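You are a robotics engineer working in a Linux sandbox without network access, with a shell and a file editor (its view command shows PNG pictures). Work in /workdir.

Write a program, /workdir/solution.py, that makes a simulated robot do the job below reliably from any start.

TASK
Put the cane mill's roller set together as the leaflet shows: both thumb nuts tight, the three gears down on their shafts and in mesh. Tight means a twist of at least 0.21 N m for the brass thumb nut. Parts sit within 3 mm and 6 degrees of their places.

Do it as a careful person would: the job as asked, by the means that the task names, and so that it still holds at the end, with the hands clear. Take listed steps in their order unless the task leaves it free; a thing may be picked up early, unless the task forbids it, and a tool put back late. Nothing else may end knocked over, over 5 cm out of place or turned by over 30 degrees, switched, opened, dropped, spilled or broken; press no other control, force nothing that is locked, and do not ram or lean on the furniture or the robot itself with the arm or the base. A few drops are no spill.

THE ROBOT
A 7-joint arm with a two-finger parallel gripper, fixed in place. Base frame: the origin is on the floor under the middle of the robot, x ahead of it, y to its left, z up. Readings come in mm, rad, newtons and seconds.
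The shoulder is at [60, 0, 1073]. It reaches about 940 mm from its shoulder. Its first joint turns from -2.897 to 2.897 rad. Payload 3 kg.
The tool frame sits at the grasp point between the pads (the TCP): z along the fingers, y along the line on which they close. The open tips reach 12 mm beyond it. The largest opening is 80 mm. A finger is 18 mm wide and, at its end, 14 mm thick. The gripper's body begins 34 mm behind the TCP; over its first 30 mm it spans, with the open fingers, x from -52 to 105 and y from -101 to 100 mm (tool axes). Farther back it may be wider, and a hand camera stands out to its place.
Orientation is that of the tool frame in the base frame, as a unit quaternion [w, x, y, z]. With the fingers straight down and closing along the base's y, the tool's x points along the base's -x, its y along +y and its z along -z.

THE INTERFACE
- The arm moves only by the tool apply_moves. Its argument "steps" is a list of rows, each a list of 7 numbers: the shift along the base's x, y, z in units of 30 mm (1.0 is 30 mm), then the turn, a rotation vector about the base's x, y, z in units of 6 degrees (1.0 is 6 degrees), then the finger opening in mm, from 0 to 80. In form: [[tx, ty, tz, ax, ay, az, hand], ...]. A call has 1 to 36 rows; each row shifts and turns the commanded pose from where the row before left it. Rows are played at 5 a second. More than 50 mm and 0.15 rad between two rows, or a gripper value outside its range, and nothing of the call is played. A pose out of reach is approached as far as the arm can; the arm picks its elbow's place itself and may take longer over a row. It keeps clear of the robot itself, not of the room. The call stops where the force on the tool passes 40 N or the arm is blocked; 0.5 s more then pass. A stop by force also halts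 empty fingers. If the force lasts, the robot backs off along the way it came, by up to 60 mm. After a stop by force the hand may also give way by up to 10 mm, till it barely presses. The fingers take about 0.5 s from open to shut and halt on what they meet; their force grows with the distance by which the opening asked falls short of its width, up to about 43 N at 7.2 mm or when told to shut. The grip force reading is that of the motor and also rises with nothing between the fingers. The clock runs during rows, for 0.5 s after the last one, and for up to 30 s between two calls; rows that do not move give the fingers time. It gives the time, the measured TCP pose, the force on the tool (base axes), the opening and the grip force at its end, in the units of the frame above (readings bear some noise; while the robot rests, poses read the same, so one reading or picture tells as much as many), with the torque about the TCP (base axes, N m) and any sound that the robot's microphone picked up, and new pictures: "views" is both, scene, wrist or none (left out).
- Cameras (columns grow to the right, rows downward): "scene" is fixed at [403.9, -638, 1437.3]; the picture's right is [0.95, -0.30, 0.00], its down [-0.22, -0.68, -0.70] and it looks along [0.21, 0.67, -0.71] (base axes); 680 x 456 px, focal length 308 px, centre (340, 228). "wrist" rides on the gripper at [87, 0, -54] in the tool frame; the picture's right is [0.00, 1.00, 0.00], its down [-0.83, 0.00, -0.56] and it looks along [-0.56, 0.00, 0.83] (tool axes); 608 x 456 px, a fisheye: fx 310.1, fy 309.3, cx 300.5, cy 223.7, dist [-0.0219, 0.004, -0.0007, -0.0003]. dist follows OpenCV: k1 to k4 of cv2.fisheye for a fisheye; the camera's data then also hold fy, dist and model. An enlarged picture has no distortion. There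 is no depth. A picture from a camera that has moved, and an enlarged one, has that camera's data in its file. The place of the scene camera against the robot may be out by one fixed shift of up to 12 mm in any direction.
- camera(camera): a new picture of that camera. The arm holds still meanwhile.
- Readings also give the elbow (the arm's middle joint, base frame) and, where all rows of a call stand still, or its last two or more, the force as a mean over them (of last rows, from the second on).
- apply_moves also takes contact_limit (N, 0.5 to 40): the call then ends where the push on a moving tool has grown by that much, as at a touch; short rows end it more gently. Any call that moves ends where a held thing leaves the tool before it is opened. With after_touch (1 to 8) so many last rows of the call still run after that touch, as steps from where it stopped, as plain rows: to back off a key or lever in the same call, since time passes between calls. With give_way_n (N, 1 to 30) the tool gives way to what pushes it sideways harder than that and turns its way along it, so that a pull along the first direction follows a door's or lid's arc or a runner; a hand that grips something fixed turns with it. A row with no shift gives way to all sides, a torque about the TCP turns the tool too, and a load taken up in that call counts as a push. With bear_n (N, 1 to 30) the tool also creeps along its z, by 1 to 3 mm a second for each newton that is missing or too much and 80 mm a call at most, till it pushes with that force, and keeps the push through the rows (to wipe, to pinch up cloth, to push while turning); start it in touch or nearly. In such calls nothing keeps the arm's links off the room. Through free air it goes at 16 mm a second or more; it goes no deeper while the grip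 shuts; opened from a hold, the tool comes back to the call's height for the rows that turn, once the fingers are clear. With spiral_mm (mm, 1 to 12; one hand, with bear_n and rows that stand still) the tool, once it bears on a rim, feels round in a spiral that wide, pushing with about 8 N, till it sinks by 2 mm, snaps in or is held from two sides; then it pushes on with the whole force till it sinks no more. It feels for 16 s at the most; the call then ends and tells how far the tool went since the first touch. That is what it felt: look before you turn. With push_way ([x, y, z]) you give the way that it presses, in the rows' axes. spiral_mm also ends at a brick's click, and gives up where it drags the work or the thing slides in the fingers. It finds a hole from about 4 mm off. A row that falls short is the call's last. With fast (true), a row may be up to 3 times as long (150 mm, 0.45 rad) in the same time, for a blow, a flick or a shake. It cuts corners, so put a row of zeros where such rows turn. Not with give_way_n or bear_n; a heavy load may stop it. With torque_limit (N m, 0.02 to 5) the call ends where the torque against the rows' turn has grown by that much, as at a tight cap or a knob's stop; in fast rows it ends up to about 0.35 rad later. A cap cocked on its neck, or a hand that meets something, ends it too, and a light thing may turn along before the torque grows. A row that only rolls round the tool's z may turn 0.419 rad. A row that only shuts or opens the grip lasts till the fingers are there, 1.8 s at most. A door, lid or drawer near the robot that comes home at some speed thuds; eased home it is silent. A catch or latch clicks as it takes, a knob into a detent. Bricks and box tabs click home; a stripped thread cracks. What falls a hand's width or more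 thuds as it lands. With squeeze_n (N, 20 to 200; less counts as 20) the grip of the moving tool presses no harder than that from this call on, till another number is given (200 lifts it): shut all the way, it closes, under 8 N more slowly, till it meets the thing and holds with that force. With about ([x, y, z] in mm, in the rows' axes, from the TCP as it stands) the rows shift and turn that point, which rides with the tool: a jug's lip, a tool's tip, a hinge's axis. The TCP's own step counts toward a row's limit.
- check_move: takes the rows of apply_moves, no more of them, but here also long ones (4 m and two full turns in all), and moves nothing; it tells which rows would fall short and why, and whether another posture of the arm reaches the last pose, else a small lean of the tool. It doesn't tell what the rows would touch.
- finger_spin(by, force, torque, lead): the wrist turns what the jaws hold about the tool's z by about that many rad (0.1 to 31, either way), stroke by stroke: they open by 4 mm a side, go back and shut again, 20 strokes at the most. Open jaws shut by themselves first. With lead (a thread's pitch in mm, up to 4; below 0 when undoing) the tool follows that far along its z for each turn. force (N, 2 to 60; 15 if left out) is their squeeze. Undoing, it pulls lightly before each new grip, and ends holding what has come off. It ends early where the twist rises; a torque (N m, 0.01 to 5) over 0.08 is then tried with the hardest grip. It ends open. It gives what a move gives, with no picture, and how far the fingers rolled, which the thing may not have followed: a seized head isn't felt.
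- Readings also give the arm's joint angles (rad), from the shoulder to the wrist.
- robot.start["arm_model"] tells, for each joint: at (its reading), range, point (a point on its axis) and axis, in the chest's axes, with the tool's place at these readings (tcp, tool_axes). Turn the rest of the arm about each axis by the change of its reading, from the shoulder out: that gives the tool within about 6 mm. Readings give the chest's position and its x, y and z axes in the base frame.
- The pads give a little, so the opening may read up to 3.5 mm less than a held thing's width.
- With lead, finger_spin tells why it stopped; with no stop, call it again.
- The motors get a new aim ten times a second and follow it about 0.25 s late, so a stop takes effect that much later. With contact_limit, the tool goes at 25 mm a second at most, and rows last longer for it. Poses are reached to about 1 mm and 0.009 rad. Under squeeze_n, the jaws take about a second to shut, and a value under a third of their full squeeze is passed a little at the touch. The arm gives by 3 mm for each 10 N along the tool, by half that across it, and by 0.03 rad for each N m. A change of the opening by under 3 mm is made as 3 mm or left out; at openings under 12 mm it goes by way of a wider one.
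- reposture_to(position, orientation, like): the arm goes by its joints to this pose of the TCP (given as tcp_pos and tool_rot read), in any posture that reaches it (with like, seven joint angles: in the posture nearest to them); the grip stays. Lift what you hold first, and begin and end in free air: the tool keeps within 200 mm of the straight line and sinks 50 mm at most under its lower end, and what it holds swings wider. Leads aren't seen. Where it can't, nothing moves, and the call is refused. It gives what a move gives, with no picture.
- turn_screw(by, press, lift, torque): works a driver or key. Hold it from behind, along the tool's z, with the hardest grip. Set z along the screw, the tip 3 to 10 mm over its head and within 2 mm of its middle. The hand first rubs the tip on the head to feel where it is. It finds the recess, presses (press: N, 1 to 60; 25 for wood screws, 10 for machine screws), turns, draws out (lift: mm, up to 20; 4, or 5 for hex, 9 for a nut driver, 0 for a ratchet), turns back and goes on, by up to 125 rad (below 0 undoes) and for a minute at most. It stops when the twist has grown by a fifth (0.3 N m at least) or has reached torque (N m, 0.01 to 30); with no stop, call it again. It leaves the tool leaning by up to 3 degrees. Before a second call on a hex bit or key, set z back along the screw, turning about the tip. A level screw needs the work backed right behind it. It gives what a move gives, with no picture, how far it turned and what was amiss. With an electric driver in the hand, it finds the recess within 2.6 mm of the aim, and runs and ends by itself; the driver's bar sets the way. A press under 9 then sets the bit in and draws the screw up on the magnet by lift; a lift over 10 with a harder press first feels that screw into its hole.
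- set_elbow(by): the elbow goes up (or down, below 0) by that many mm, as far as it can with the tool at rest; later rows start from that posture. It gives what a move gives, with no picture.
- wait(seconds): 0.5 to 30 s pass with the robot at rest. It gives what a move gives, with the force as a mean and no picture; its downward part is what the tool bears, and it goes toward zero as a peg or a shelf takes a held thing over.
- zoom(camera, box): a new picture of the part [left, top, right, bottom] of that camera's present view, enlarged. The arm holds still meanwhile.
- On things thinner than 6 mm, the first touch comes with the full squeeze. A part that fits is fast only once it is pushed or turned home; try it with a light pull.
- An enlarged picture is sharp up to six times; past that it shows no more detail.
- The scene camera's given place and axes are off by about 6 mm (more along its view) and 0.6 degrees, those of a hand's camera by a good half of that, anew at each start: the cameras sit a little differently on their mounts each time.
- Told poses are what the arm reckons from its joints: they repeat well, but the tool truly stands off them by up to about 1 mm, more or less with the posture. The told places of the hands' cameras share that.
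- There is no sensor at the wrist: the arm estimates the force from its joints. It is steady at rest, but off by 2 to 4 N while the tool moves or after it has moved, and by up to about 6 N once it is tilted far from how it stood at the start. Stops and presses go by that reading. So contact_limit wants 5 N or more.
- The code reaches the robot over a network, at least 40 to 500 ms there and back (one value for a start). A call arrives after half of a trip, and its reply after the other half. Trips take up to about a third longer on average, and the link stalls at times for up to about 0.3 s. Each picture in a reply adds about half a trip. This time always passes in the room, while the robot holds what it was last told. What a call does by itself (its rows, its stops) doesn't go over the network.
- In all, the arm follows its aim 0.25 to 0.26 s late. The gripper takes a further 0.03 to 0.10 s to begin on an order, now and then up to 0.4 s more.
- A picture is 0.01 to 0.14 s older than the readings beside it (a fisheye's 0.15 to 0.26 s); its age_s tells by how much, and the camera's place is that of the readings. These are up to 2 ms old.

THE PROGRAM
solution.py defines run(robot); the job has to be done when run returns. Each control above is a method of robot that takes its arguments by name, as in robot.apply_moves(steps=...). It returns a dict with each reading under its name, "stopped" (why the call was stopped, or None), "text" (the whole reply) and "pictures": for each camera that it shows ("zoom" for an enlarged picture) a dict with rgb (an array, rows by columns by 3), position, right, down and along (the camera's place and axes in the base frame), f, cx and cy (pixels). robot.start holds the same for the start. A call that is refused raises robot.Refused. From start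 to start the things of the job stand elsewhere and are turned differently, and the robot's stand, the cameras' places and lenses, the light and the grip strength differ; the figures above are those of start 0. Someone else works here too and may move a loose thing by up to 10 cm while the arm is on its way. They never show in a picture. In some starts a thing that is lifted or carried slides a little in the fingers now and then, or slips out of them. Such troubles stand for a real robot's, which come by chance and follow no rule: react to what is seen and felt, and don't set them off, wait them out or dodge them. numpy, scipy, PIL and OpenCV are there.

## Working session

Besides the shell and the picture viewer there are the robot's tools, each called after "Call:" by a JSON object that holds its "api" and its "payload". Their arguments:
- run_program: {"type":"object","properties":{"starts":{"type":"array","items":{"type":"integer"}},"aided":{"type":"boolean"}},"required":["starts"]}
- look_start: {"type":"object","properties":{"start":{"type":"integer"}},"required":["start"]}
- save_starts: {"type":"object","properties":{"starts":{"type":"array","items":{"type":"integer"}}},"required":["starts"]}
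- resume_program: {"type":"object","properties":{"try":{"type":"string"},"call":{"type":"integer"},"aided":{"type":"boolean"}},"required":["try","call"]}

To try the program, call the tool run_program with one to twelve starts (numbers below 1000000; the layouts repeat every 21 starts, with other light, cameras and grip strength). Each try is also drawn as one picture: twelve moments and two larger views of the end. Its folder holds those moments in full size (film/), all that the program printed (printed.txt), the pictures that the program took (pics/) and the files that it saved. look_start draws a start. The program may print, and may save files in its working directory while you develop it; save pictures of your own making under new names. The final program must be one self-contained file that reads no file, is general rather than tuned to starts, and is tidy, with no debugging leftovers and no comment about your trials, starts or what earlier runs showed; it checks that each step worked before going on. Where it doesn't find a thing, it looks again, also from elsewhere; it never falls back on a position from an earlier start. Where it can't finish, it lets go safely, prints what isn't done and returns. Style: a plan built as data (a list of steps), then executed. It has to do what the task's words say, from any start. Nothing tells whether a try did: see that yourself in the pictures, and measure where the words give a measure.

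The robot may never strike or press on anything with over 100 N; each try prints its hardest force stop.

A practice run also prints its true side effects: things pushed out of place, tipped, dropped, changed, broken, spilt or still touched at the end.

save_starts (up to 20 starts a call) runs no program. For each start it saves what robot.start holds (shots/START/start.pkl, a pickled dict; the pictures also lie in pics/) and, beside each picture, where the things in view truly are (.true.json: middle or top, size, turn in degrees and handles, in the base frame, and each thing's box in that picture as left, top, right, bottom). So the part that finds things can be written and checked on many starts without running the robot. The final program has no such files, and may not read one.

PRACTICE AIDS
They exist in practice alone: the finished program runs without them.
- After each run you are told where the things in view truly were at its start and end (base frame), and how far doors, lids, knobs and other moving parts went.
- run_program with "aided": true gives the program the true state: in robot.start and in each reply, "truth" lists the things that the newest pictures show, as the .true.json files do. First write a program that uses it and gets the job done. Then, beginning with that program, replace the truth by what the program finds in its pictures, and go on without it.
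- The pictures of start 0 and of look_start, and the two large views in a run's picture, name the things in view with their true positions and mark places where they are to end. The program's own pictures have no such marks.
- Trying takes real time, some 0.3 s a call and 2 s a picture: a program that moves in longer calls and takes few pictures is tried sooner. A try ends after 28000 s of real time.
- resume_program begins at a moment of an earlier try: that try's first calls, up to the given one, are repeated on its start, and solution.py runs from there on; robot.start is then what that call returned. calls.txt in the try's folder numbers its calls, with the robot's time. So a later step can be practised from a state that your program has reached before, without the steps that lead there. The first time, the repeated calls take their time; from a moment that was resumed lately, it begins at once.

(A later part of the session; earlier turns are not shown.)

```bash
cd /workdir && cat src/30_vision.py src/40_find.py
```

```text
# ---------------------------------------------------------------- pictures and edge matching

HAND_CAMERA = pose((87, 0, -54), np.array([[0, 1, 0], [-0.8269, 0, -0.5623], [-0.5623, 0, 0.8269]]).T)


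class View:
    """An enlarged picture of the hand camera.  `mount` holds how that sits off its told place."""

    def __init__(self, picture, mount, tool, opening):
        self.rgb = np.ascontiguousarray(picture['rgb'])
        self.height, self.width = self.rgb.shape[:2]
        self.focal, self.centre = float(picture['f']), np.array([picture['cx'], picture['cy']]) - 0.5
        self.mount, self.tool, self.fingers = mount, tool, finger_shape(round(opening, 1))
        self.hand = [(self.fingers, tool), (PALM, tool)]
        self.fields, self.extents, self.placed = {}, {}, (None, None)

    @property
    def camera(self):
        if self.placed[0] != tuple(self.mount):
            self.placed = tuple(self.mount), self.tool @ HAND_CAMERA @ pose(self.mount[:3], turn(self.mount[3:]))
        return self.placed[1]

    @property
    def eye(self):
        return self.camera[:3, 3]

    def project(self, points):
        local = (points - self.eye) @ self.camera[:3, :3]
        return local[..., :2] / np.maximum(local[..., 2:], 1e-3) * self.focal + self.centre

    def spread(self, points, shifts):
        """Columns and rows of all points under all shifts."""
        lens = np.array([[self.focal, 0, 0], [0, self.focal, 0], [*self.centre, 1]])
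        fixed, moved = ((part @ self.camera[:3, :3] @ lens).T.astype(np.float32) for part in (points - self.eye, shifts))
        column, row, depth = (fixed[k] + moved[k, :, None] for k in range(3))
        depth = np.maximum(depth, 1)
        return column / depth, row / depth

    def scale(self, point):
        """Pixels to the millimetre at a point."""
        return self.focal / max(np.linalg.norm(point - self.eye), 1.0)

    def shows(self, points, blockers=(), border=4):
        """Which points lie in the picture, clear of the hand and of the (shape, pose) blockers."""
        pixels = self.project(points)
        shown = (pixels > border).all(1) & (pixels < (self.width - border, self.height - border)).all(1)
        low, high = pixels.min(0, initial=1e9), pixels.max(0, initial=-1e9)
        for shape, where in [*blockers, *self.hand]:
            near, far = self.extent(shape, where)
            if (low < far).all() and (high > near).all():
                back = inverse(where)
                shown &= ~shape.hides(carry(back, points), carry(back, self.eye), 1.0)
        return shown

    def extent(self, shape, where):
        """The corners of the part of the picture that a thing covers."""
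        key = shape, where.tobytes()
        if key not in self.extents:
            pixels = self.project(carry(where, shape.cloud))
            self.extents[key] = pixels.min(0) - 25, pixels.max(0) + 25
        return self.extents[key]

    @functools.lru_cache(maxsize=9)
    def tones(self):
        return cv2.GaussianBlur(np.sqrt(self.rgb.astype(np.float32) / 255), (0, 0), 0.9)

    def paint(self, colour):
        """A map of where the picture is green, brass, red or dark."""
        if colour not in self.fields:
            tones = np.log(cv2.GaussianBlur(self.tones(), (0, 0), 1.0) + 0.02)
            red, green, blue = cv2.split(tones)
            mask = {'green': (green - red > 0.05) & (green - blue > 0.10),
                    'brass': (green - blue > 0.22) & (red - green > -0.03),
                    'red': (red - green > 0.33) & (green - blue < 0.1),
                    'dark': green < np.percentile(green[::8, ::8], 85) - 0.12}[colour]
            self.fields[colour] = mask.astype(np.uint8)
        return self.fields[colour]

    def field(self, blur):
        """Direction of the edges as (cos, sin) of twice their normal's angle, faded where they are faint."""
        blur = float(np.clip(2 ** (round(2 * np.log2(max(blur, 0.1))) / 2), 0.7, 11.3))
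        if blur not in self.fields:
            tones = cv2.GaussianBlur(self.tones(), (0, 0), 0.4 * blur)
            across, down = (cv2.Sobel(tones, cv2.CV_32F, *way) / 8 for way in ((1, 0), (0, 1)))
            tensor = np.dstack([(across * across).sum(2), (down * down).sum(2), (across * down).sum(2)])
            xx, yy, xy = cv2.split(cv2.GaussianBlur(tensor, (0, 0), 0.7 * blur))
            total = xx + yy + cv2.GaussianBlur(xx + yy, (0, 0), 4 * blur) * 0.25 + (0.008 / np.sqrt(blur)) ** 2
            self.fields[blur] = as_bytes(np.dstack([xx - yy, 2 * xy]) / total[..., None])
        return self.fields[blur]

    def grain(self):
        """Like `field`, for the finest lines however faint."""
        if 'grain' not in self.fields:
            grey = self.tones().mean(2)
            grey = grey - cv2.GaussianBlur(grey, (0, 0), 2.5)
            across, down = (cv2.Sobel(grey, cv2.CV_32F, *way) / 8 for way in ((1, 0), (0, 1)))
            xx, yy, xy = cv2.split(cv2.GaussianBlur(np.dstack([across ** 2, down ** 2, across * down]), (0, 0), 2))
            ways = np.dstack([xx - yy, 2 * xy]) / (xx + yy + 1e-6)[..., None]
            self.fields['grain'] = as_bytes(cv2.GaussianBlur(ways, (0, 0), 2))
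        return self.fields['grain']

    def normals(self, points, tangents):
        pixels = self.project(points)
        along = unit(self.project(points + 0.1 * tangents) - pixels)
        return pixels, np.stack([-along[..., 1], along[..., 0]], -1)

    def edge_offsets(self, pixels, normals, reach):
        """How far along each normal the best edge of that direction lies, and whether there is one."""
        steps = span(reach + 1.5, 0.5)
        line = pixels[:, None] + normals[:, None] * steps[None, :, None]
        aside = normals[:, None, ::-1] * (1, -1)
        left, right = (sample(self.tones(), line + side * aside) for side in (-1, 1))
        profile = (left + right) / 2
        rise = np.linalg.norm(profile[:, 2:] - profile[:, :-2], axis=2)
        skew = np.linalg.norm(right - left, axis=2)[:, 1:-1] / 2
        steps = steps[1:-1]
        peak = (rise[:, 1:-1] >= rise[:, :-2]) & (rise[:, 1:-1] > rise[:, 2:]) & (rise > 1.8 * skew)[:, 1:-1]
        merit = np.sqrt(rise[:, 1:-1]) * np.exp(-0.5 * (steps[1:-1] / reach) ** 2) * peak
        row, best = np.arange(len(pixels)), merit.argmax(1) + 1
        before, top, after = (rise[row, best + k] for k in (-1, 0, 1))
        exact = steps[best] + 0.25 * (before - after) / np.minimum(before - 2 * top + after, -1e-6)
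        return exact, peak[row, best - 1] & (top > 0.007)


def as_bytes(values):
    """Values from -1 to 1, packed round 128."""
    return (128.5 + 127 * values).astype(np.uint8)


def sample(image, pixels):
    pixels = np.clip(pixels, -1e4, 1e4).astype(np.float32)
    return cv2.remap(image, pixels[..., 0], pixels[..., 1], cv2.INTER_LINEAR)


def painted(views, points, colour, shifts=np.zeros((1, 3)), blockers=()):
    """Under each shift, the share of the points in view that have the colour."""
    hits, count = np.zeros(len(shifts)), 0
    for view in views:
        shown = points[view.shows(points, blockers)]
        if len(shown):
            hits += cv2.remap(view.paint(colour), *view.spread(shown, shifts), cv2.INTER_LINEAR).sum(1)
            count += len(shown)
    return hits / max(count, 1)


def agreement(shape, views, start, shifts, step, blockers, of_grain=False):
    """Under each shift, how well the directions of the shape's edges agree with the pictures."""
    total, count = np.zeros(len(shifts)), 0
    for view in views:
        points, tangents = (part[::1 + (step > 3)] for part in shape.edges(start, view.eye))
        shown = view.shows(points, blockers)
        if shown.sum() >= 8:
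            _, normals = view.normals(points[shown], tangents[shown])
            field = view.grain() if of_grain else view.field(0.6 * step * view.scale(start[:3, 3]))
            found = cv2.remap(field, *view.spread(points[shown], shifts), cv2.INTER_LINEAR, borderValue=(128, 128))
            wanted = np.c_[normals[:, 0] ** 2 - normals[:, 1] ** 2, 2 * normals[:, 0] * normals[:, 1]] / 127
            total += (found.reshape(len(shifts), -1) - np.float32(128)) @ wanted.ravel().astype(np.float32)
            count += shown.sum() + 0.2 * (~shown).sum()
    return total / max(count, 1)


def scan(shape, views, starts, shifts, step, blockers=()):
    """Scores of all start poses (rows) under all shifts (columns)."""
    scores = np.zeros((len(starts), len(shifts)))
    for row, start in enumerate(starts):
        scores[row] = agreement(shape, views, start, shifts, step, blockers)
        if shape.grain and step > 2:
            scores[row] = 0.7 * scores[row] + 0.3 * agreement(shape.grain, views, start, shifts, step, blockers, True)
        for colour, points in shape.patches if step > 3 else ():
            scores[row] -= 0.5 * (1 - painted(views, carry(start, points), colour, shifts, blockers))
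    return scores


def best_of(shape, views, starts, shifts, step, blockers=()):
    scores = scan(shape, views, starts, shifts, step, blockers)
    row, column = np.unravel_index(scores.argmax(), scores.shape)
    return shifted(starts[row], shifts[column]), scores[row, column]


Match = namedtuple('Match', 'pose share count')
FREE = (20, 20, 20, 0.5, 0.5, 0.5)
ANY_LEVEL = (20, 20, 20, 0.002, 0.002, 0.5)
UPRIGHT = (20, 20, 3, 0.002, 0.002, 0.5)
ON_LEVEL = (20, 20, 1.0, 0.002, 0.002, 0.5)
RESTING = (20, 20, 0.1, 0.0005, 0.0005, 0.5)


def edge_equations(shape, where, view, reach, blockers):
    """For each edge point in view: its place, the direction in which it is measured, and its miss in mm."""
    points, tangents = shape.edges(where, view.eye)
    shown = view.shows(points, blockers)
    points, tangents = points[shown], tangents[shown]
    if len(points) < 4:
        return None
    pixels, normals = view.normals(points, tangents)
    offsets, found = view.edge_offsets(pixels, normals, max(1.5, reach * view.scale(where[:3, 3])))
    slope = np.stack([((view.project(points + 0.1 * axis) - pixels) * normals).sum(1) for axis in np.eye(3)], 1) * 10
    size = np.linalg.norm(slope, axis=1)
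    return points, slope / size[:, None], np.where(found, offsets / size, 1e3), 1 / np.median(size)


def fit(shape, start, views, freedom=ON_LEVEL, reach=2.0, blockers=(), axes=np.eye(3), of_fingers=()):
    """Moves a pose till the shape's edges lie on those of the pictures.

    `freedom` tells how far it may be off along and about `axes`.  Given views of
    the fingers, the camera's mount is adjusted as well.
    """
    where, moved = start.copy(), np.zeros(6)
    mount = of_fingers[0].mount if of_fingers else None
    stiffness = 1 / np.r_[freedom, (5, 5, 5, 0.007, 0.007, 0.007) if mount is not None else (1e-6,) * 6] ** 2
    share, count = 0.0, 0
    for window in [*np.geomspace(max(reach, 0.6), 0.6, 6), 0.6, 0.5]:
        normal, pull, hits, count = np.diag(stiffness), np.zeros(12), 0, 0
        pull[:6] -= stiffness[:6] * moved
        if mount is not None:
            pull[6:] -= stiffness[6:] * mount
        for view in [*views, *of_fingers]:
            own = view in of_fingers
            equations = edge_equations(*((view.fingers, view.tool) if own else (shape, where)), view, window, blockers)
            if equations is None:
                continue
            points, slope, miss, pixel = equations
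            camera = view.camera
            rows = np.hstack([slope @ axes, np.cross(points - where[:3, 3], slope) @ axes,
                              -slope @ camera[:3, :3], -np.cross(points - camera[:3, 3], slope) @ camera[:3, :3]])
            if own:
                rows[:, :6] = 0
            blur = max(0.5 * window, 0.7 * pixel)
            weight = (miss < 999) / (1 + (miss / blur) ** 2) ** 2 / (0.25 if own else max(0.5, 1.5 * pixel)) ** 2
            normal += rows.T @ (rows * weight[:, None])
            pull += rows.T @ (weight * miss)
            hits += (np.abs(miss) < max(0.45, pixel)).sum()
            count += len(miss)
        change = np.linalg.solve(normal, pull)
        moved += change[:6]
        where = pose(where[:3, 3] + axes @ change[:3], turn(axes @ change[3:6]) @ where[:3, :3])
        if mount is not None:
            mount += change[6:]
        share = hits / max(count, 1)
    return Match(where, share, count)


def turns_of(shape, where, half, step):
    """The pose turned about its own axis, unless the shape is round."""
    if shape.period is None:
        return [where]
    return [where @ spun(angle) for angle in span(min(half, shape.period / 2), step)]


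def rocks_of(shape, where, half, step):
    """The pose tipped to all sides about the shape's middle."""
    return [where @ pose(shape.middle) @ pose(axes=turn(way)) @ pose(-shape.middle) for way in square_grid(half, step)]


def locate(shape, guess, views, within=6.0, yaw=0.1, freedom=ON_LEVEL, blockers=(), heights=(0,), rock=0.0):
    """Searches round a guess and fits the best candidate."""
    size = np.linalg.norm(shape.points[:, :2], axis=1).max()
    step = max(1.0, within / (4 if rock else 12))
    while True:
        heights = span(within, step) if rock else heights
        shifts = np.vstack([square_grid(within, step) + height * UP for height in heights])
        turning = min(1.3 * step / size, 6 * DEG)
        if rock:
            guess, _ = best_of(shape, views, rocks_of(shape, guess, rock, rock / 2), shifts, step, blockers)
        guess, _ = best_of(shape, views, turns_of(shape, guess, yaw, turning), shifts, step, blockers)
        if step == 1.0:
            return fit(shape, guess, views, freedom, 1.5, blockers)
        within, step, heights, rock = 2 * step, max(1.0, step / 2.5), (0,), rock / 2.5
        yaw = yaw if size < 40 else 2 * turning


# ---------------------------------------------------------------- finding things on the table

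def spots_with(colour, views, spots, height, within):
    """The spots near which the colour shows at that height in at least half of the views of them."""
    hits, count = np.zeros(len(spots)), np.zeros(len(spots))
    points = spots + height * UP
    for view in views:
        shown = np.flatnonzero(view.shows(points))
        column, row = (part.astype(int) for part in view.spread(points[shown], square_grid(within, within)))
        hits[shown] += view.paint(colour)[row.clip(0, view.height - 1), column.clip(0, view.width - 1)].max(0)
        count[shown] += 1
    return spots[(hits > 0) & (2 * hits >= count)]


def views_of(views, point, count=3):
    """The views that show a point best."""
    column = point + np.outer((0, 40), UP)
    for border in (70, 30, 4):
        chosen = [view for view in views if view.shows(column, border=border).all()]
        if len(chosen) >= min(2, count):
            break
    return sorted(chosen, key=lambda view: -view.scale(point))[:count]


def hunt(shape, rests, views, spots, step, count, blockers=(), eyes=3):
    """The likeliest poses of a shape that lies in one of the `rests` on one of the spots."""
    scores, choices = np.full(len(spots), -1.0), np.zeros(len(spots), int)
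    _, tiles = np.unique(np.floor(spots[:, :2] / (24 * step)), axis=0, return_inverse=True)
    for tile in np.unique(tiles):
        inside = np.flatnonzero(tiles.ravel() == tile)
        middle = spots[inside].mean(0)
        seen = views_of(views, middle, eyes)
        if seen:
            table = scan(shape, seen, [shifted(rest, middle) for rest in rests], spots[inside] - middle, step, blockers)
            scores[inside], choices[inside] = table.max(0), table.argmax(0)
    found = []
    while len(found) < count and scores.size and scores.max() > 0:
        best = scores.argmax()
        found.append((shifted(rests[choices[best]], spots[best]), scores[best]))
        scores[np.linalg.norm(spots - spots[best], axis=1) < max(20, 4 * step)] = -1
    return found


def all_round(count, start=np.eye(4), period=2 * np.pi):
    return [spun(angle) @ start for angle in np.arange(count) * period / count]


def spots_near(middle, reach, step):
    grid = square_grid(reach, step)
    return grid[np.linalg.norm(grid, axis=1) <= reach] + middle


def frame_in(views, spots):
    guesses = hunt(FRAME, all_round(72), views, spots_with('green', views, spots, BASE_TOP, 20), 5, 3)
    matches = [locate(FRAME, guess @ turned, views_of(views, guess[:3, 3], 1), 25, 0.1, ANY_LEVEL, heights=(-12, 0, 12))
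               for guess, _ in guesses for turned in (np.eye(4), spun(np.pi))]
    return max((match for match in matches if match.share > 0.62 and match.count > 150),
               key=lambda match: match.share, default=None)


def fit_mount(frame, views, of_fingers):
    """Adjusts the camera's mount till the views agree on the frame and on the fingertips."""
    mount, points = views[0].mount, FRAME.points[::9]
    marks = [view.project(carry(locate(FRAME, frame, [view], 20, 0.05, ANY_LEVEL).pose, points)) for view in views]

    def misses(values):
        mount[:] = values[4:]
        placed = carry(flat(*values[:4]), points)
        return np.concatenate([(view.project(placed) - mark).ravel() / view.scale(values[:3])
                               for view, mark in zip(views, marks)] + [mount / (4, 4, 4, 0.006, 0.006, 0.006)])

    values = least_squares(misses, np.r_[frame[:3, 3], heading(frame[:3, 0]), mount], loss='soft_l1').x
    depths = span(7, 0.5)
    scores = sum(scan(view.fingers, [view], [view.tool], np.outer(depths, view.tool[:3, 2]), 0.8) for view in of_fingers)
    depth = depths[scores.argmax()]
    mount[:] = values[4:] - np.r_[depth * HAND_CAMERA[2, :3], 0, 0, 0]
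    frame = shifted(flat(*values[:4]), depth * UP)
    for reach in (2.5, 1):
        match = fit(FRAME, frame, views, ANY_LEVEL, reach, of_fingers=of_fingers)
        frame = match.pose
    return match


# Where a search starts from and how finely, how far the part may lie off that, and how much its merit is to be doubted.
Rest = namedtuple('Rest', 'poses step colour freedom rock flips doubt', defaults=(UPRIGHT, 0, (), 0))


def rests_of(shape):
    """The ways in which a part may rest on the table or in a tray: first the usual one, then lying or aslant on a rim."""
    if shape is PLATE:
        return [Rest(all_round(60, pose((0, 0, 12))), 8, 'green', (20, 20, 8, 0.08, 0.08, 0.5), 8 * DEG, [spun(np.pi)])]
    if shape in ROLLERS:
        lying = [turned for lean, rise in ((88, 6), (103, 6), (82, 17)) for turned in all_round(
            30, pose((0, 0, shape.radius + rise)) @ spun(lean * DEG, EY) @ pose(-shape.middle))]
        end_for_end = pose((0, 0, JOURNAL + BARREL_TOP)) @ spun(np.pi, EY)
        return [Rest([pose((0, 0, 2))], 3.5, None), Rest(lying, 4, None, FREE, 12 * DEG, [end_for_end])]
    if shape in GEARS:
        usual = Rest(all_round(4, pose((0, 0, 3)), 2 * np.pi / shape.teeth), 2.5, 'dark')
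    else:
        usual = Rest([pose((0, 0, 3))], 2, 'brass')
    return [usual, Rest([shifted(start, 4 * UP) for start in usual.poses], usual.step, usual.colour, FREE, 50 * DEG, (), 0.13)]


def merit(shape, match, views, blockers, least=40):
    """How well a fitted pose explains the pictures, from 0 to 1; 0 if too few of its edge points show."""
    if match.count < min(least, 0.3 * len(shape.points)):
        return 0.0
    steps = (1, 2.5) if shape.grain else (1,)
    scores = [scan(shape, views, [match.pose], np.zeros((1, 3)), step, blockers)[0, 0] for step in steps]
    return float(match.share + np.mean(scores)) / 2


def sightings(shape, rest, views, spots, count, blockers):
    """The fitted poses of a shape's likeliest places, each with its merit."""
    if rest.colour:
        spots = spots_with(rest.colour, views, spots, carry(rest.poses[0], shape.middle)[2], shape.size / 8)
    found = []
    for guess, _ in hunt(shape, rest.poses, views, spots, rest.step, count, blockers, 1 if rest.freedom is FREE else 3):
        seen = views_of(views, carry(guess, shape.middle))
        for start in [guess] + [guess @ flip for flip in rest.flips]:
            match = locate(shape, start, seen, rest.step * (3.5 if rest.rock else 2), 0.1 if shape is PLATE else np.pi,
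                           rest.freedom, blockers, rock=rest.rock)
            found.append((merit(shape, match, seen, blockers) - rest.doubt, shape, match.pose))
    return found


def overlap(one, other):
    """Whether two (shape, pose) things would fill the same space."""
    return any((shape.gap(carry(inverse(where) @ there, inside.cloud)) < 1).mean() > 0.15
               for (shape, where), (inside, there) in ((one, other), (other, one)))
```

```bash
cd /workdir && cat src/50_arm.py src/60_scene.py
```

```text
# ---------------------------------------------------------------- the arm

DOWN = np.diag([-1.0, 1.0, -1.0])
STRIDE = 33.0
TWIST_RANGE = (-108 * DEG, 198 * DEG)
PLAIN_POSTURE = (0.0, 0.0, 2.1, 0.0, 1.0, 0.0)
ARM_LENGTH, FULL_LENGTH, WRIST_BEHIND, WRIST_ASIDE = 714.0, 719.5, 207.0, 88.0


def upright_tool(place, yaw):
    return pose(place, turn(yaw * UP) @ DOWN)


def viewpoint(point, distance, yaw, pitch=0.0):
    """The tool's pose that has a point in the middle of the camera's free view."""
    tool = upright_tool((0, 0, 0), yaw) @ spun(pitch, EY)
    return shifted(tool, point - carry(tool @ HAND_CAMERA, distance * unit(np.array([0, -0.12, 1]))))


class Arm:
    """Moves the tool by poses and takes pictures with the hand camera."""

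    def __init__(self, robot):
        self.robot = robot
        self.shoulder = np.add(robot.start['chest position'], robot.start['arm_model']['point'][1])
        self.lens = robot.start['pictures']['wrist']
        self.mount = np.zeros(6)
        self.read(robot.start)
        self.aim, self.hand = self.tool, min(self.opening, 80.0)

    def read(self, reply):
        w, *xyz = reply['tool_rot']
        self.tool = pose(reply['tcp_pos'], Rotation.from_quat([*xyz, w]).as_matrix())
        self.opening, self.force = reply['opening'], np.array(reply['contact_force'])
        self.reply, self.moved = reply, True
        return reply

    def bearing(self, place):
        return heading(place - self.shoulder)

    def distance(self, place):
        return float(np.linalg.norm((place - self.shoulder)[:2]))

    def attitude(self, tool):
        """The tool's yaw, counted as the wrist has to wind up for it, and its lean in its own axes."""
        lean = swing(-UP, tool[:3, 2])
        bearing = self.bearing(tool[:3, 3] - 150 * tool[:3, 2])
        middle = bearing + np.mean(TWIST_RANGE)
        yaw = middle + wrap(heading(-lean.T @ tool[:3, 0]) - middle)
        return yaw, turn(-yaw * UP) @ turn_of(lean), yaw - bearing

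    def stretch(self, tool):
        """How far from the shoulder the wrist has to be for a pose."""
        along = tool[:3, 2]
        back = tool[:3, 3] - WRIST_BEHIND * along - self.shoulder
        return float(np.linalg.norm(back - WRIST_ASIDE * unit(back - (back @ along) * along)))

    def drawn_in(self, tool, distance=np.inf):
        """The pose moved toward the robot till it is in easy reach and within the distance."""
        while self.stretch(tool) > ARM_LENGTH - 6 or self.distance(tool[:3, 3]) > distance:
            tool = shifted(tool, -3 * level(self.bearing(tool[:3, 3])))
        return tool

    def station(self, bearing, distance, height):
        return upright_tool((*(self.shoulder + distance * level(bearing))[:2], height), bearing)

    def between(self, start, end, stride=STRIDE, turning=0.135):
        """Poses on the way from start (left out) to end, along an arc round the robot."""
        first, last = (np.r_[self.bearing(tool[:3, 3]), self.distance(tool[:3, 3]), tool[2, 3], np.hstack(
            self.attitude(tool)[:2])] for tool in (start, end))
        change = last - first
        length = np.linalg.norm(change[:3] * (max(first[1], last[1]), 1, 1))
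        count = int(max(1, np.ceil(length / stride), np.ceil(np.linalg.norm(change[3:]) / turning)))
        return [pose((*(self.shoulder + distance * level(bearing))[:2], height), turn(yaw * UP) @ turn(lean) @ DOWN)
                for bearing, distance, height, yaw, *lean in np.linspace(first, last, count + 1)[1:]]

    def rows(self, poses):
        return [[*map(float, (b[:3, 3] - a[:3, 3]) / 30), *map(float, turn_of(b[:3, :3] @ a[:3, :3].T) / (6 * DEG)),
                 float(self.hand)] for a, b in zip([self.aim, *poses], poses)]

    def play(self, poses, **options):
        """Runs through the poses; gives the reason if it was stopped."""
        for first in range(0, len(poses), 36):
            batch = poses[first:first + 36]
            stopped = self.read(self.robot.apply_moves(steps=self.rows(batch), **options))['stopped']
            self.aim = batch[-1]
            if stopped or 'bear_n' in options or 'give_way_n' in options:
                self.aim = self.tool
            if stopped:
                return stopped
        return None

    def go(self, *targets, stride=STRIDE, opening=None, **options):
        if opening is not None:
            self.hand = float(np.clip(opening, 0, 80))
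        poses = [self.aim]
        for target in targets:
            if not np.allclose(poses[-1], target, atol=1e-6):
                poses += self.between(poses[-1], target, stride)
        return self.play(poses[1:] or poses, **options)

    def miss(self, target):
        return (float(np.linalg.norm(target[:3, 3] - self.tool[:3, 3])),
                float(np.linalg.norm(turn_of(target[:3, :3] @ self.tool[:3, :3].T))))

    def reach(self, *targets, **options):
        """A move through free air that has to arrive."""
        for _ in range(3):
            stopped = self.go(*targets, **options)
            if stopped:
                raise Trouble(f'the arm was stopped: {stopped}')
            shift, angle = self.miss(targets[-1])
            if shift < 1.2 and angle < 0.6 * DEG:
                self.aim = shifted(self.aim, 0.3 * (self.tool - self.aim)[:3, 3])
                return
            self.aim, targets = self.tool, targets[-1:]
        if shift > 3 or angle > 2 * DEG:
            raise Trouble('the arm fell short of a pose')

    def set_opening(self, opening, **options):
        self.hand = float(np.clip(opening, 0, 80))
        return self.play([self.aim], **options)

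    def roll(self, angle, advance=0.0):
        """A quick turn about the tool's own axis; the tool advances that little way along it."""
        count = int(abs(angle) / 0.38) + 1
        return self.play([self.aim @ pose(share * advance * UP) @ spun(share * angle)
                          for share in np.arange(1, count + 1) / count])

    def stir(self, middle, radius):
        """Runs the tool round a small level circle."""
        circle = [shifted(middle, radius * level(angle)) for angle in np.arange(14) * np.pi / 6]
        self.play([middle, *circle, middle], contact_limit=13)

    def wind(self, target):
        """Goes to a nearby pose that lies far round the tool's own axis."""
        self.roll(self.attitude(self.aim)[0] - self.attitude(target)[0])
        self.reach(target)

    def reposture(self, tool):
        """Goes by the joints to an upright pose, with the elbow on top."""
        *xyz, w = Rotation.from_matrix(tool[:3, :3]).as_quat()
        try:
            self.read(self.robot.reposture_to(position=tool[:3, 3].tolist(), orientation=np.r_[w, xyz].tolist(),
                                              like=[self.bearing(tool[:3, 3]), *PLAIN_POSTURE]))
        except self.robot.Refused as refusal:
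            print(f'The arm stays in its posture: {refusal}')
        self.aim = self.tool

    def wait(self, seconds):
        self.read(self.robot.wait(seconds=seconds))
        self.moved = False

    def look(self, point, half):
        """An enlarged picture of what lies within `half` mm of a point."""
        lens = self.lens
        local = carry(inverse(self.tool @ HAND_CAMERA), point)
        angle = np.arctan2(np.linalg.norm(local[:2]), local[2])
        size = np.clip(1.1 * half * lens['f'] / np.linalg.norm(local), 45, 200)
        middle = unit(local[:2]) * angle * (1 + lens['dist'][0] * angle ** 2) * lens['f'] + (lens['cx'], lens['cy'])
        middle = np.clip(middle, size, np.array(lens['rgb'].shape[1::-1]) - size)
        return self.zoom([*(middle - size), *(middle + size)])

    def zoom(self, box):
        """A picture is older than the readings beside it, so the arm first comes to rest."""
        if self.moved:
            self.wait(0.5)
        picture = self.robot.zoom(camera='wrist', box=[int(edge) for edge in box])['pictures']['zoom']
        camera = np.array([picture[k] for k in ('right', 'down', 'along')]).T
        axes = turn(turn_of(camera @ HAND_CAMERA[:3, :3].T))
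        place = (self.tool[:3, 3] + picture['position'] - axes @ HAND_CAMERA[:3, 3]) / 2
        return View(picture, self.mount, pose(place, axes), self.opening)


# ---------------------------------------------------------------- what stands on the table

SURVEY_BOX = (130, 0, 470, 340)
SURVEY_STEP = 20 * DEG
SURVEYS = (((440, 370, 20 * DEG), (690, 320, 18 * DEG)), ((400, 260, 13 * DEG), (600, 230, 11 * DEG), (770, 230, 9 * DEG)))
TRAVEL_HEIGHT, CLEARANCE = 165.0, 30.0
TABLE_DROPS = (330, 300, 360, 270, 390)
STOCK = {LARGE_ROLLER: 1, SMALL_ROLLER: 2, PLATE: 1, NUT: 2, BUSH: 3, LARGE_GEAR: 1, SMALL_GEAR: 2}
SEARCHES = (((PLATE,), 0), (ROLLERS, 0), ((BUSH, NUT), 0), (GEARS, 0), (ROLLERS, 1), ((BUSH, NUT), 1), (GEARS, 1))


class Part:
    def __init__(self, shape, where):
        self.shape, self.pose = shape, where

    @property
    def middle(self):
        return carry(self.pose, self.shape.middle)

    @property
    def lying(self):
        return self.shape in ROLLERS and tilt(self.pose) > 45 * DEG


class Scene:
    """Everything that the hand camera has shown, and the free space between."""

    def __init__(self, arm):
        self.arm = arm
        self.level = self.frame = self.leaflet = self.corner = None
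        self.wall = -np.inf
        self.trays, self.loose, self.fitted, self.phantoms, self.held = [], [], [], [], None

    def find_frame(self):
        """Looks along the table from above till the frame shows; gives the views taken round it."""
        arm, views = self.arm, {}
        first, height = arm.bearing(arm.tool[:3, 3]), arm.shoulder[2] + 40
        arm.reach(pose((*arm.tool[:2, 3], max(height, arm.tool[2, 3])), arm.tool[:3, :3]))

        def views_from(numbers):
            for number in numbers:
                if number not in views and abs(first + number * SURVEY_STEP) < 2:
                    arm.reach(arm.station(first + number * SURVEY_STEP, 420, height))
                    views[number] = arm.zoom(SURVEY_BOX)
            return [views[number] for number in numbers if number in views]

        for drop, middle in itertools.product(TABLE_DROPS, (0, -2, 2, -4, 4, -6, 6)):
            seen = views_from((middle - 1, middle, middle + 1))
            match = frame_in(seen, spots_near(arm.shoulder - drop * UP, 1000, 5))
            if match:
                self.frame, self.level = match.pose, match.pose[2, 3]
                middle = round((arm.bearing(match.pose[:3, 3]) - first) / SURVEY_STEP)
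                return views_from(range(middle + 2, middle - 3, -1))
        raise Trouble('the frame was not found')

    def calibrate(self):
        """Finds how the camera sits on the hand, from the fingertips and from views all round the frame."""
        arm, middle = self.arm, carry(self.frame, (0, 0, 50))
        bearing, near, of_fingers = arm.bearing(middle), [], []
        for twist, pitch, distance in ((0, -15, 330), (-85, 0, 270), (0, 20, 280), (85, 0, 270), (165, 0, 290)):
            tool = arm.drawn_in(viewpoint(middle, distance, bearing + twist * DEG, pitch * DEG))
            if self.room(tool, 40) > 25:
                self.travel(tool, opening=40)
                near.append(arm.look(middle, 120))
                if len(of_fingers) < 4:
                    of_fingers.append(arm.look(carry(arm.tool, (9, 0, 2)), 32))
                    of_fingers[-1].hand = []
        match = fit_mount(self.frame, near, of_fingers)
        if match.share > 0.6:
            self.frame, self.level = levelled(match.pose), match.pose[2, 3]
        return match

    def facing(self, half, step):
        """Turns of a thing whose y leads roughly away from the robot."""
        return [spun(self.arm.bearing(self.frame[:3, 3]) - np.pi / 2 + angle) for angle in span(half, step)]

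    def find_corner(self, views):
        """Finds the table's edges and the wall beside it."""
        starts = [shifted(turned, self.frame[:3, 3]) @ pose((-600, -250, 0)) for turned in self.facing(0.7, 2 * DEG)]
        guess, score = best_of(CORNER, views, starts, square_grid(260, 10), 10)
        if score > 0.3:
            self.corner = locate(CORNER, guess, views, 15, 0.04).pose
            floor = [shifted(self.corner, -self.level * UP) @ pose((x, 0, 0)) for x in range(0, -300, -5)]
            strip = np.outer(np.linspace(-300, -100, 9), EY)
            red = [painted(views, carry(where, strip), 'red') > 0.5 for where in floor]
            self.wall = -5.0 * np.argmax(red) + 15

    def find_leaflet(self, views):
        """Finds the leaflet; as long as it does not show, it is taken to stand right behind the frame."""
        square = self.facing(0, 1)[0] if self.corner is None else self.corner
        self.leaflet = pose(self.frame[:3, 3], square[:3, :3]) @ pose((0, 135, 0))
        spots = spots_near(carry(self.leaflet, (0, 70, 0)), 260, 8)
        for guess, score in hunt(LEAFLET, self.facing(0.7, 2 * DEG), views, spots, 8, 1):
            if score > 0.4:
                self.leaflet = locate(LEAFLET, guess, views, 10, 0.04).pose

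    def find_trays(self, views):
        self.trays, things = [], self.things()
        for shape, contents in zip(TRAYS, ((*ROLLERS, NUT), (*GEARS, BUSH, PLATE))):
            places = [part.middle for part in self.loose if part.shape in contents]
            spots = self.spots(np.mean(places, axis=0), 190, 6, ()) if places else np.zeros((0, 3))
            guesses = hunt(shape, self.facing(0.7, 2.5 * DEG), views, spots, 6, 4, things, eyes=2)
            matches = [locate(shape, guess, views_of(views, guess[:3, 3]), 8, 0.05, blockers=things) for guess, _ in guesses]
            best = max(matches, key=lambda match: match.share, default=None)
            if best and best.share > 0.45:
                self.trays.append((shape, best.pose))

    def spots(self, middle, reach, step, things):
        """Spots on the table round a place that are within reach and free of the things."""
        spots = spots_near(np.r_[middle[:2], self.level], reach, step)
        distance = np.linalg.norm((spots - self.arm.shoulder)[:, :2], axis=1)
        spots = spots[(distance > 280) & (distance < 1000)]
        if self.corner is not None:
            spots = spots[(carry(inverse(self.corner), spots)[:, :2] > 0).all(1)]
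        for shape, where in things:
            spots = spots[shape.gap(carry(inverse(where), spots + 10 * UP)) > 4]
        return spots

    def missing(self, shape):
        known = [part.shape for part in self.loose] + [other for other, _ in self.fitted + self.in_hand(np.eye(4))]
        return STOCK[shape] - known.count(shape)

    def take_stock(self, views, middle, reach):
        """Adds the parts that show round a place and are not known yet."""
        for kind, way in SEARCHES:
            if all(self.missing(shape) <= 0 for shape in kind):
                continue
            things, found = self.things(), []
            for shape in kind:
                rest = rests_of(shape)[way]
                if way == 0 or self.missing(shape) > 0:
                    spots = self.spots(middle, reach, rest.step, things)
                    found += sightings(shape, rest, views, spots, max(self.missing(shape), 0) + 3 + 6 * way, things)
            found = [(worth - 0.1 * sum(overlap((shape, where), phantom) for phantom in self.phantoms), shape, where)
                     for worth, shape, where in found]
            for worth, shape, where in sorted(found, key=lambda sighting: -sighting[0]):
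                alone = not any(overlap((shape, where), thing) for thing in self.things())
                if alone and worth > (0.4 if self.missing(shape) > 0 else 0.6):
                    self.loose.append(Part(shape, where))

    def survey(self, distance, height, step):
        """Views from a row of stations above the table."""
        arm, views = self.arm, []
        bearings = arm.bearing(self.frame[:3, 3]) + span(40 * DEG, step)
        for bearing in bearings[::-1 if arm.bearing(arm.aim[:3, 3]) > bearings.mean() else 1]:
            tool = arm.drawn_in(arm.station(bearing, distance, self.level + height))
            if self.room(tool, 80) > 25:
                self.travel(tool, opening=80)
                views.append(arm.zoom(SURVEY_BOX))
        return views

    def look_round(self, place, distance=300, half=190):
        """Views of a place from three sides."""
        arm, views = self.arm, []
        middle = np.r_[place[:2], self.level + 20]
        for twist in (0, -50 * DEG, 60 * DEG):
            tool = arm.drawn_in(viewpoint(middle, distance, arm.bearing(middle) + twist, 8 * DEG))
            while self.room(tool, 80) < 25 and arm.distance(tool[:3, 3]) > 400:
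                tool = arm.drawn_in(shifted(tool, 10 * UP), arm.distance(tool[:3, 3]) - 15)
            self.travel(tool, opening=None if self.held else 80)
            views.append(arm.look(middle, half))
        return views

    def search(self, shape, near=None):
        """Looks for a kind of part, first round a place and then all over the table, till one more is known."""
        known = self.missing(shape)
        if near is not None:
            self.take_stock(self.look_round(near), near, 200)
        for stations in SURVEYS:
            if self.missing(shape) < known:
                return
            self.take_stock([view for station in stations for view in self.survey(*station)], self.frame[:3, 3], 680)

    def doubt(self, part):
        """Forgets a part that is not as it seemed, and looks for it again."""
        self.loose.remove(part)
        self.phantoms.append((part.shape, part.pose))
        self.search(part.shape, part.middle)

    def landmark(self):
        """The index in the assembly of the part that shows best where the frame stands."""
        return max(k for k, (shape, _) in enumerate(self.assembly()) if shape in (FRAME, PLATE))

    def outlook(self, tool, mark):
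        """How well both ends of the frame, and a marked spot over it, would show from a pose."""
        camera, (shape, where) = tool @ HAND_CAMERA, self.assembly()[self.landmark()]
        eye, shares = camera[:3, 3], []
        in_the_way = self.in_hand(tool) + [(PALM, tool), (finger_shape(30.0), tool)]
        edges = shape.edges(where, eye)[0]
        ends = [edges[side * (edges - where[:3, 3]) @ where[:3, 0] > 60] for side in (-1, 1)]
        for points in [edges, *ends] + ([] if mark is None else [mark + square_grid(12, 6)]):
            shown = unit(points - eye) @ camera[:3, 2] > np.cos(33 * DEG)
            for other, there in in_the_way:
                shown &= ~other.hides(carry(inverse(there), points), carry(inverse(there), eye), 8.0)
            shares.append(shown.sum() / max(len(shown), 1) + 0.05)
        return np.prod(shares) ** 1.5 / np.linalg.norm(where[:3, 3] - eye)

    def follow_frame(self, tool, mark=None):
        """Measures again where the frame stands, from a good outlook near a pose of the tool."""
        arm = self.arm
        low = min(carry(where, shape.cloud)[:, 2].min() for shape, where in self.in_hand(tool) + [(finger_shape(30.0), tool)])
        lifts = self.level + TRAVEL_HEIGHT - low + np.array([-105, -70, -35, 0, 35, 70])
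        poses = [arm.drawn_in(shifted(tool, aside + lift * UP)) for aside in square_grid(140, 35) for lift in lifts]
        poses.sort(key=lambda where: -self.outlook(where, mark) / (1 + apart(where, tool) / 300))
        self.travel(next((where for where in poses if self.room(where, 30) > 20), poses[0]))
        index = self.landmark()
        shape, where = self.assembly()[index]
        views = [arm.look(carry(where, shape.middle), 125)]
        for within, yaw in ((8, 0.04), (40, 0.2), (130, 0.6)):
            others = self.assembly()[:index] + self.assembly()[index + 1:] if within < 10 else []
            match = locate(shape, where, views, within, yaw, blockers=others + self.in_hand(arm.tool))
            if match.share > 0.48 and match.count > 40:
                moved = match.pose @ inverse(where) @ self.frame
                self.frame = flat(*moved[:2, 3], self.level, heading(moved[:3, 0]))
                return
        raise Trouble('the frame is not where it stood')

    # What is where

    def assembly(self):
        return [(FRAME, self.frame)] + [(shape, self.frame @ where) for shape, where in self.fitted]

    def things(self, but=None):
        loose = [(part.shape, part.pose) for part in self.loose if part is not but]
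        return [(LEAFLET, self.leaflet)] + self.assembly() + loose

    def in_hand(self, tool):
        return [(self.held.shape, tool @ self.held.pose)] if self.held else []

    def on_frame(self, part):
        return bool((np.abs(carry(inverse(self.frame), part.middle)[:2]) < (110, 62)).all())

    def support(self, place):
        """The height of the table or tray at a place."""
        in_tray = any(TRAY_BOTTOM.gap(carry(inverse(where), [(*place[:2], self.level)]))[0] < 2 for _, where in self.trays)
        return self.level + TRAY_FLOOR * in_tray

    def gaps(self, points, but=None):
        """The least distances of the points from the table, the wall and each known thing near them."""
        gaps = [points[:, 2].min() - self.level]
        if self.corner is not None:
            gaps.append(carry(inverse(self.corner), points)[:, 0].min() - self.wall)
        for shape, where in self.things(but) + self.trays + [(TRAY_BOTTOM, where) for _, where in self.trays]:
            near = points[np.linalg.norm(points - carry(where, shape.middle), axis=1) < shape.size + 50]
            if len(near):
                gaps.append(shape.gap(carry(inverse(where), near)).min())
        return np.array(gaps)

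    def hand_gaps(self, tool, opening):
        """The gaps round the fingers, and round the hand less a margin."""
        return np.r_[self.gaps(carry(tool, finger_skin(round(opening)))), self.gaps(carry(tool, HAND_SKIN)) - 2]

    def room(self, tool, opening):
        """How much room the hand and what it holds have in a pose."""
        load = [self.gaps(carry(where, shape.cloud)).min() for shape, where in self.in_hand(tool)]
        return min([self.hand_gaps(tool, opening).min(), *load])

    def unwind(self):
        """Where the arm's first joint has wandered off, brings the arm back to its plain posture high over the table."""
        arm = self.arm
        bearing = arm.bearing(arm.tool[:3, 3])
        if self.frame is not None and abs(arm.reply['joint angles'][0] - bearing) > 55 * DEG:
            arm.go(arm.drawn_in(pose((*arm.tool[:2, 3], self.level + 400), arm.tool[:3, :3])))
            arm.reposture(arm.station((bearing + arm.bearing(self.frame[:3, 3])) / 2, 470, self.level + 400))

    def travel(self, target, opening=None):
        """Goes to a pose: straight if it is near and the way is clear, else up, across and down.

        A part is carried no higher than it has to be, so that it comes to no harm if it slips out.
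        """
        arm = self.arm
        body = np.vstack([HAND_SKIN[::3], finger_skin(80)[::3], finger_skin(20)[::3],
                          *(carry(where, shape.cloud) for shape, where in self.in_hand(np.eye(4)))])

        def lift_for(tool):
            points = carry(tool, body)
            most = max(0, self.level + TRAVEL_HEIGHT - points[:, 2].min())
            lifts = np.arange(0, most, 15) if self.held else ()
            return next((lift for lift in lifts if self.gaps(points + lift * UP).min() > CLEARANCE), most)

        def crossing(start, end):
            across = [start, *arm.between(start, end)]
            if self.held:
                across = [pose((*tool[:2, 3], min(start[2, 3], end[2, 3])), tool[:3, :3]) for tool in across]
            lifts = [lift_for(tool) for tool in across]
            return [shifted(tool, max(lifts[max(k - 1, 0):k + 2]) * UP) for k, tool in enumerate(across)]

        def margin(way):
            poses = [step for a, b in zip(way, way[1:]) for step in arm.between(a, b, 25, 0.2)]
            if max(map(arm.stretch, poses)) > max(ARM_LENGTH, arm.stretch(way[0]), arm.stretch(way[-1])) + 1:
                return -np.inf
            return min(self.gaps(carry(tool, body)).min() for tool in poses)

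        ways = [(np.inf, [])] if apart(arm.aim, target) < 90 and margin([arm.aim, target]) > 12 else []
        start, end = (arm.drawn_in(shifted(tool, lift_for(tool) * UP)) for tool in (arm.aim, target))
        for limit in (np.inf, 650, 560, 470):
            if not ways or ways[-1][0] <= 15:
                way = [start, *crossing(arm.drawn_in(start, limit), arm.drawn_in(end, limit)), end]
                ways.append((margin(way), way))
        arm.reach(*max(ways, key=lambda option: option[0])[1], target, opening=opening)
```

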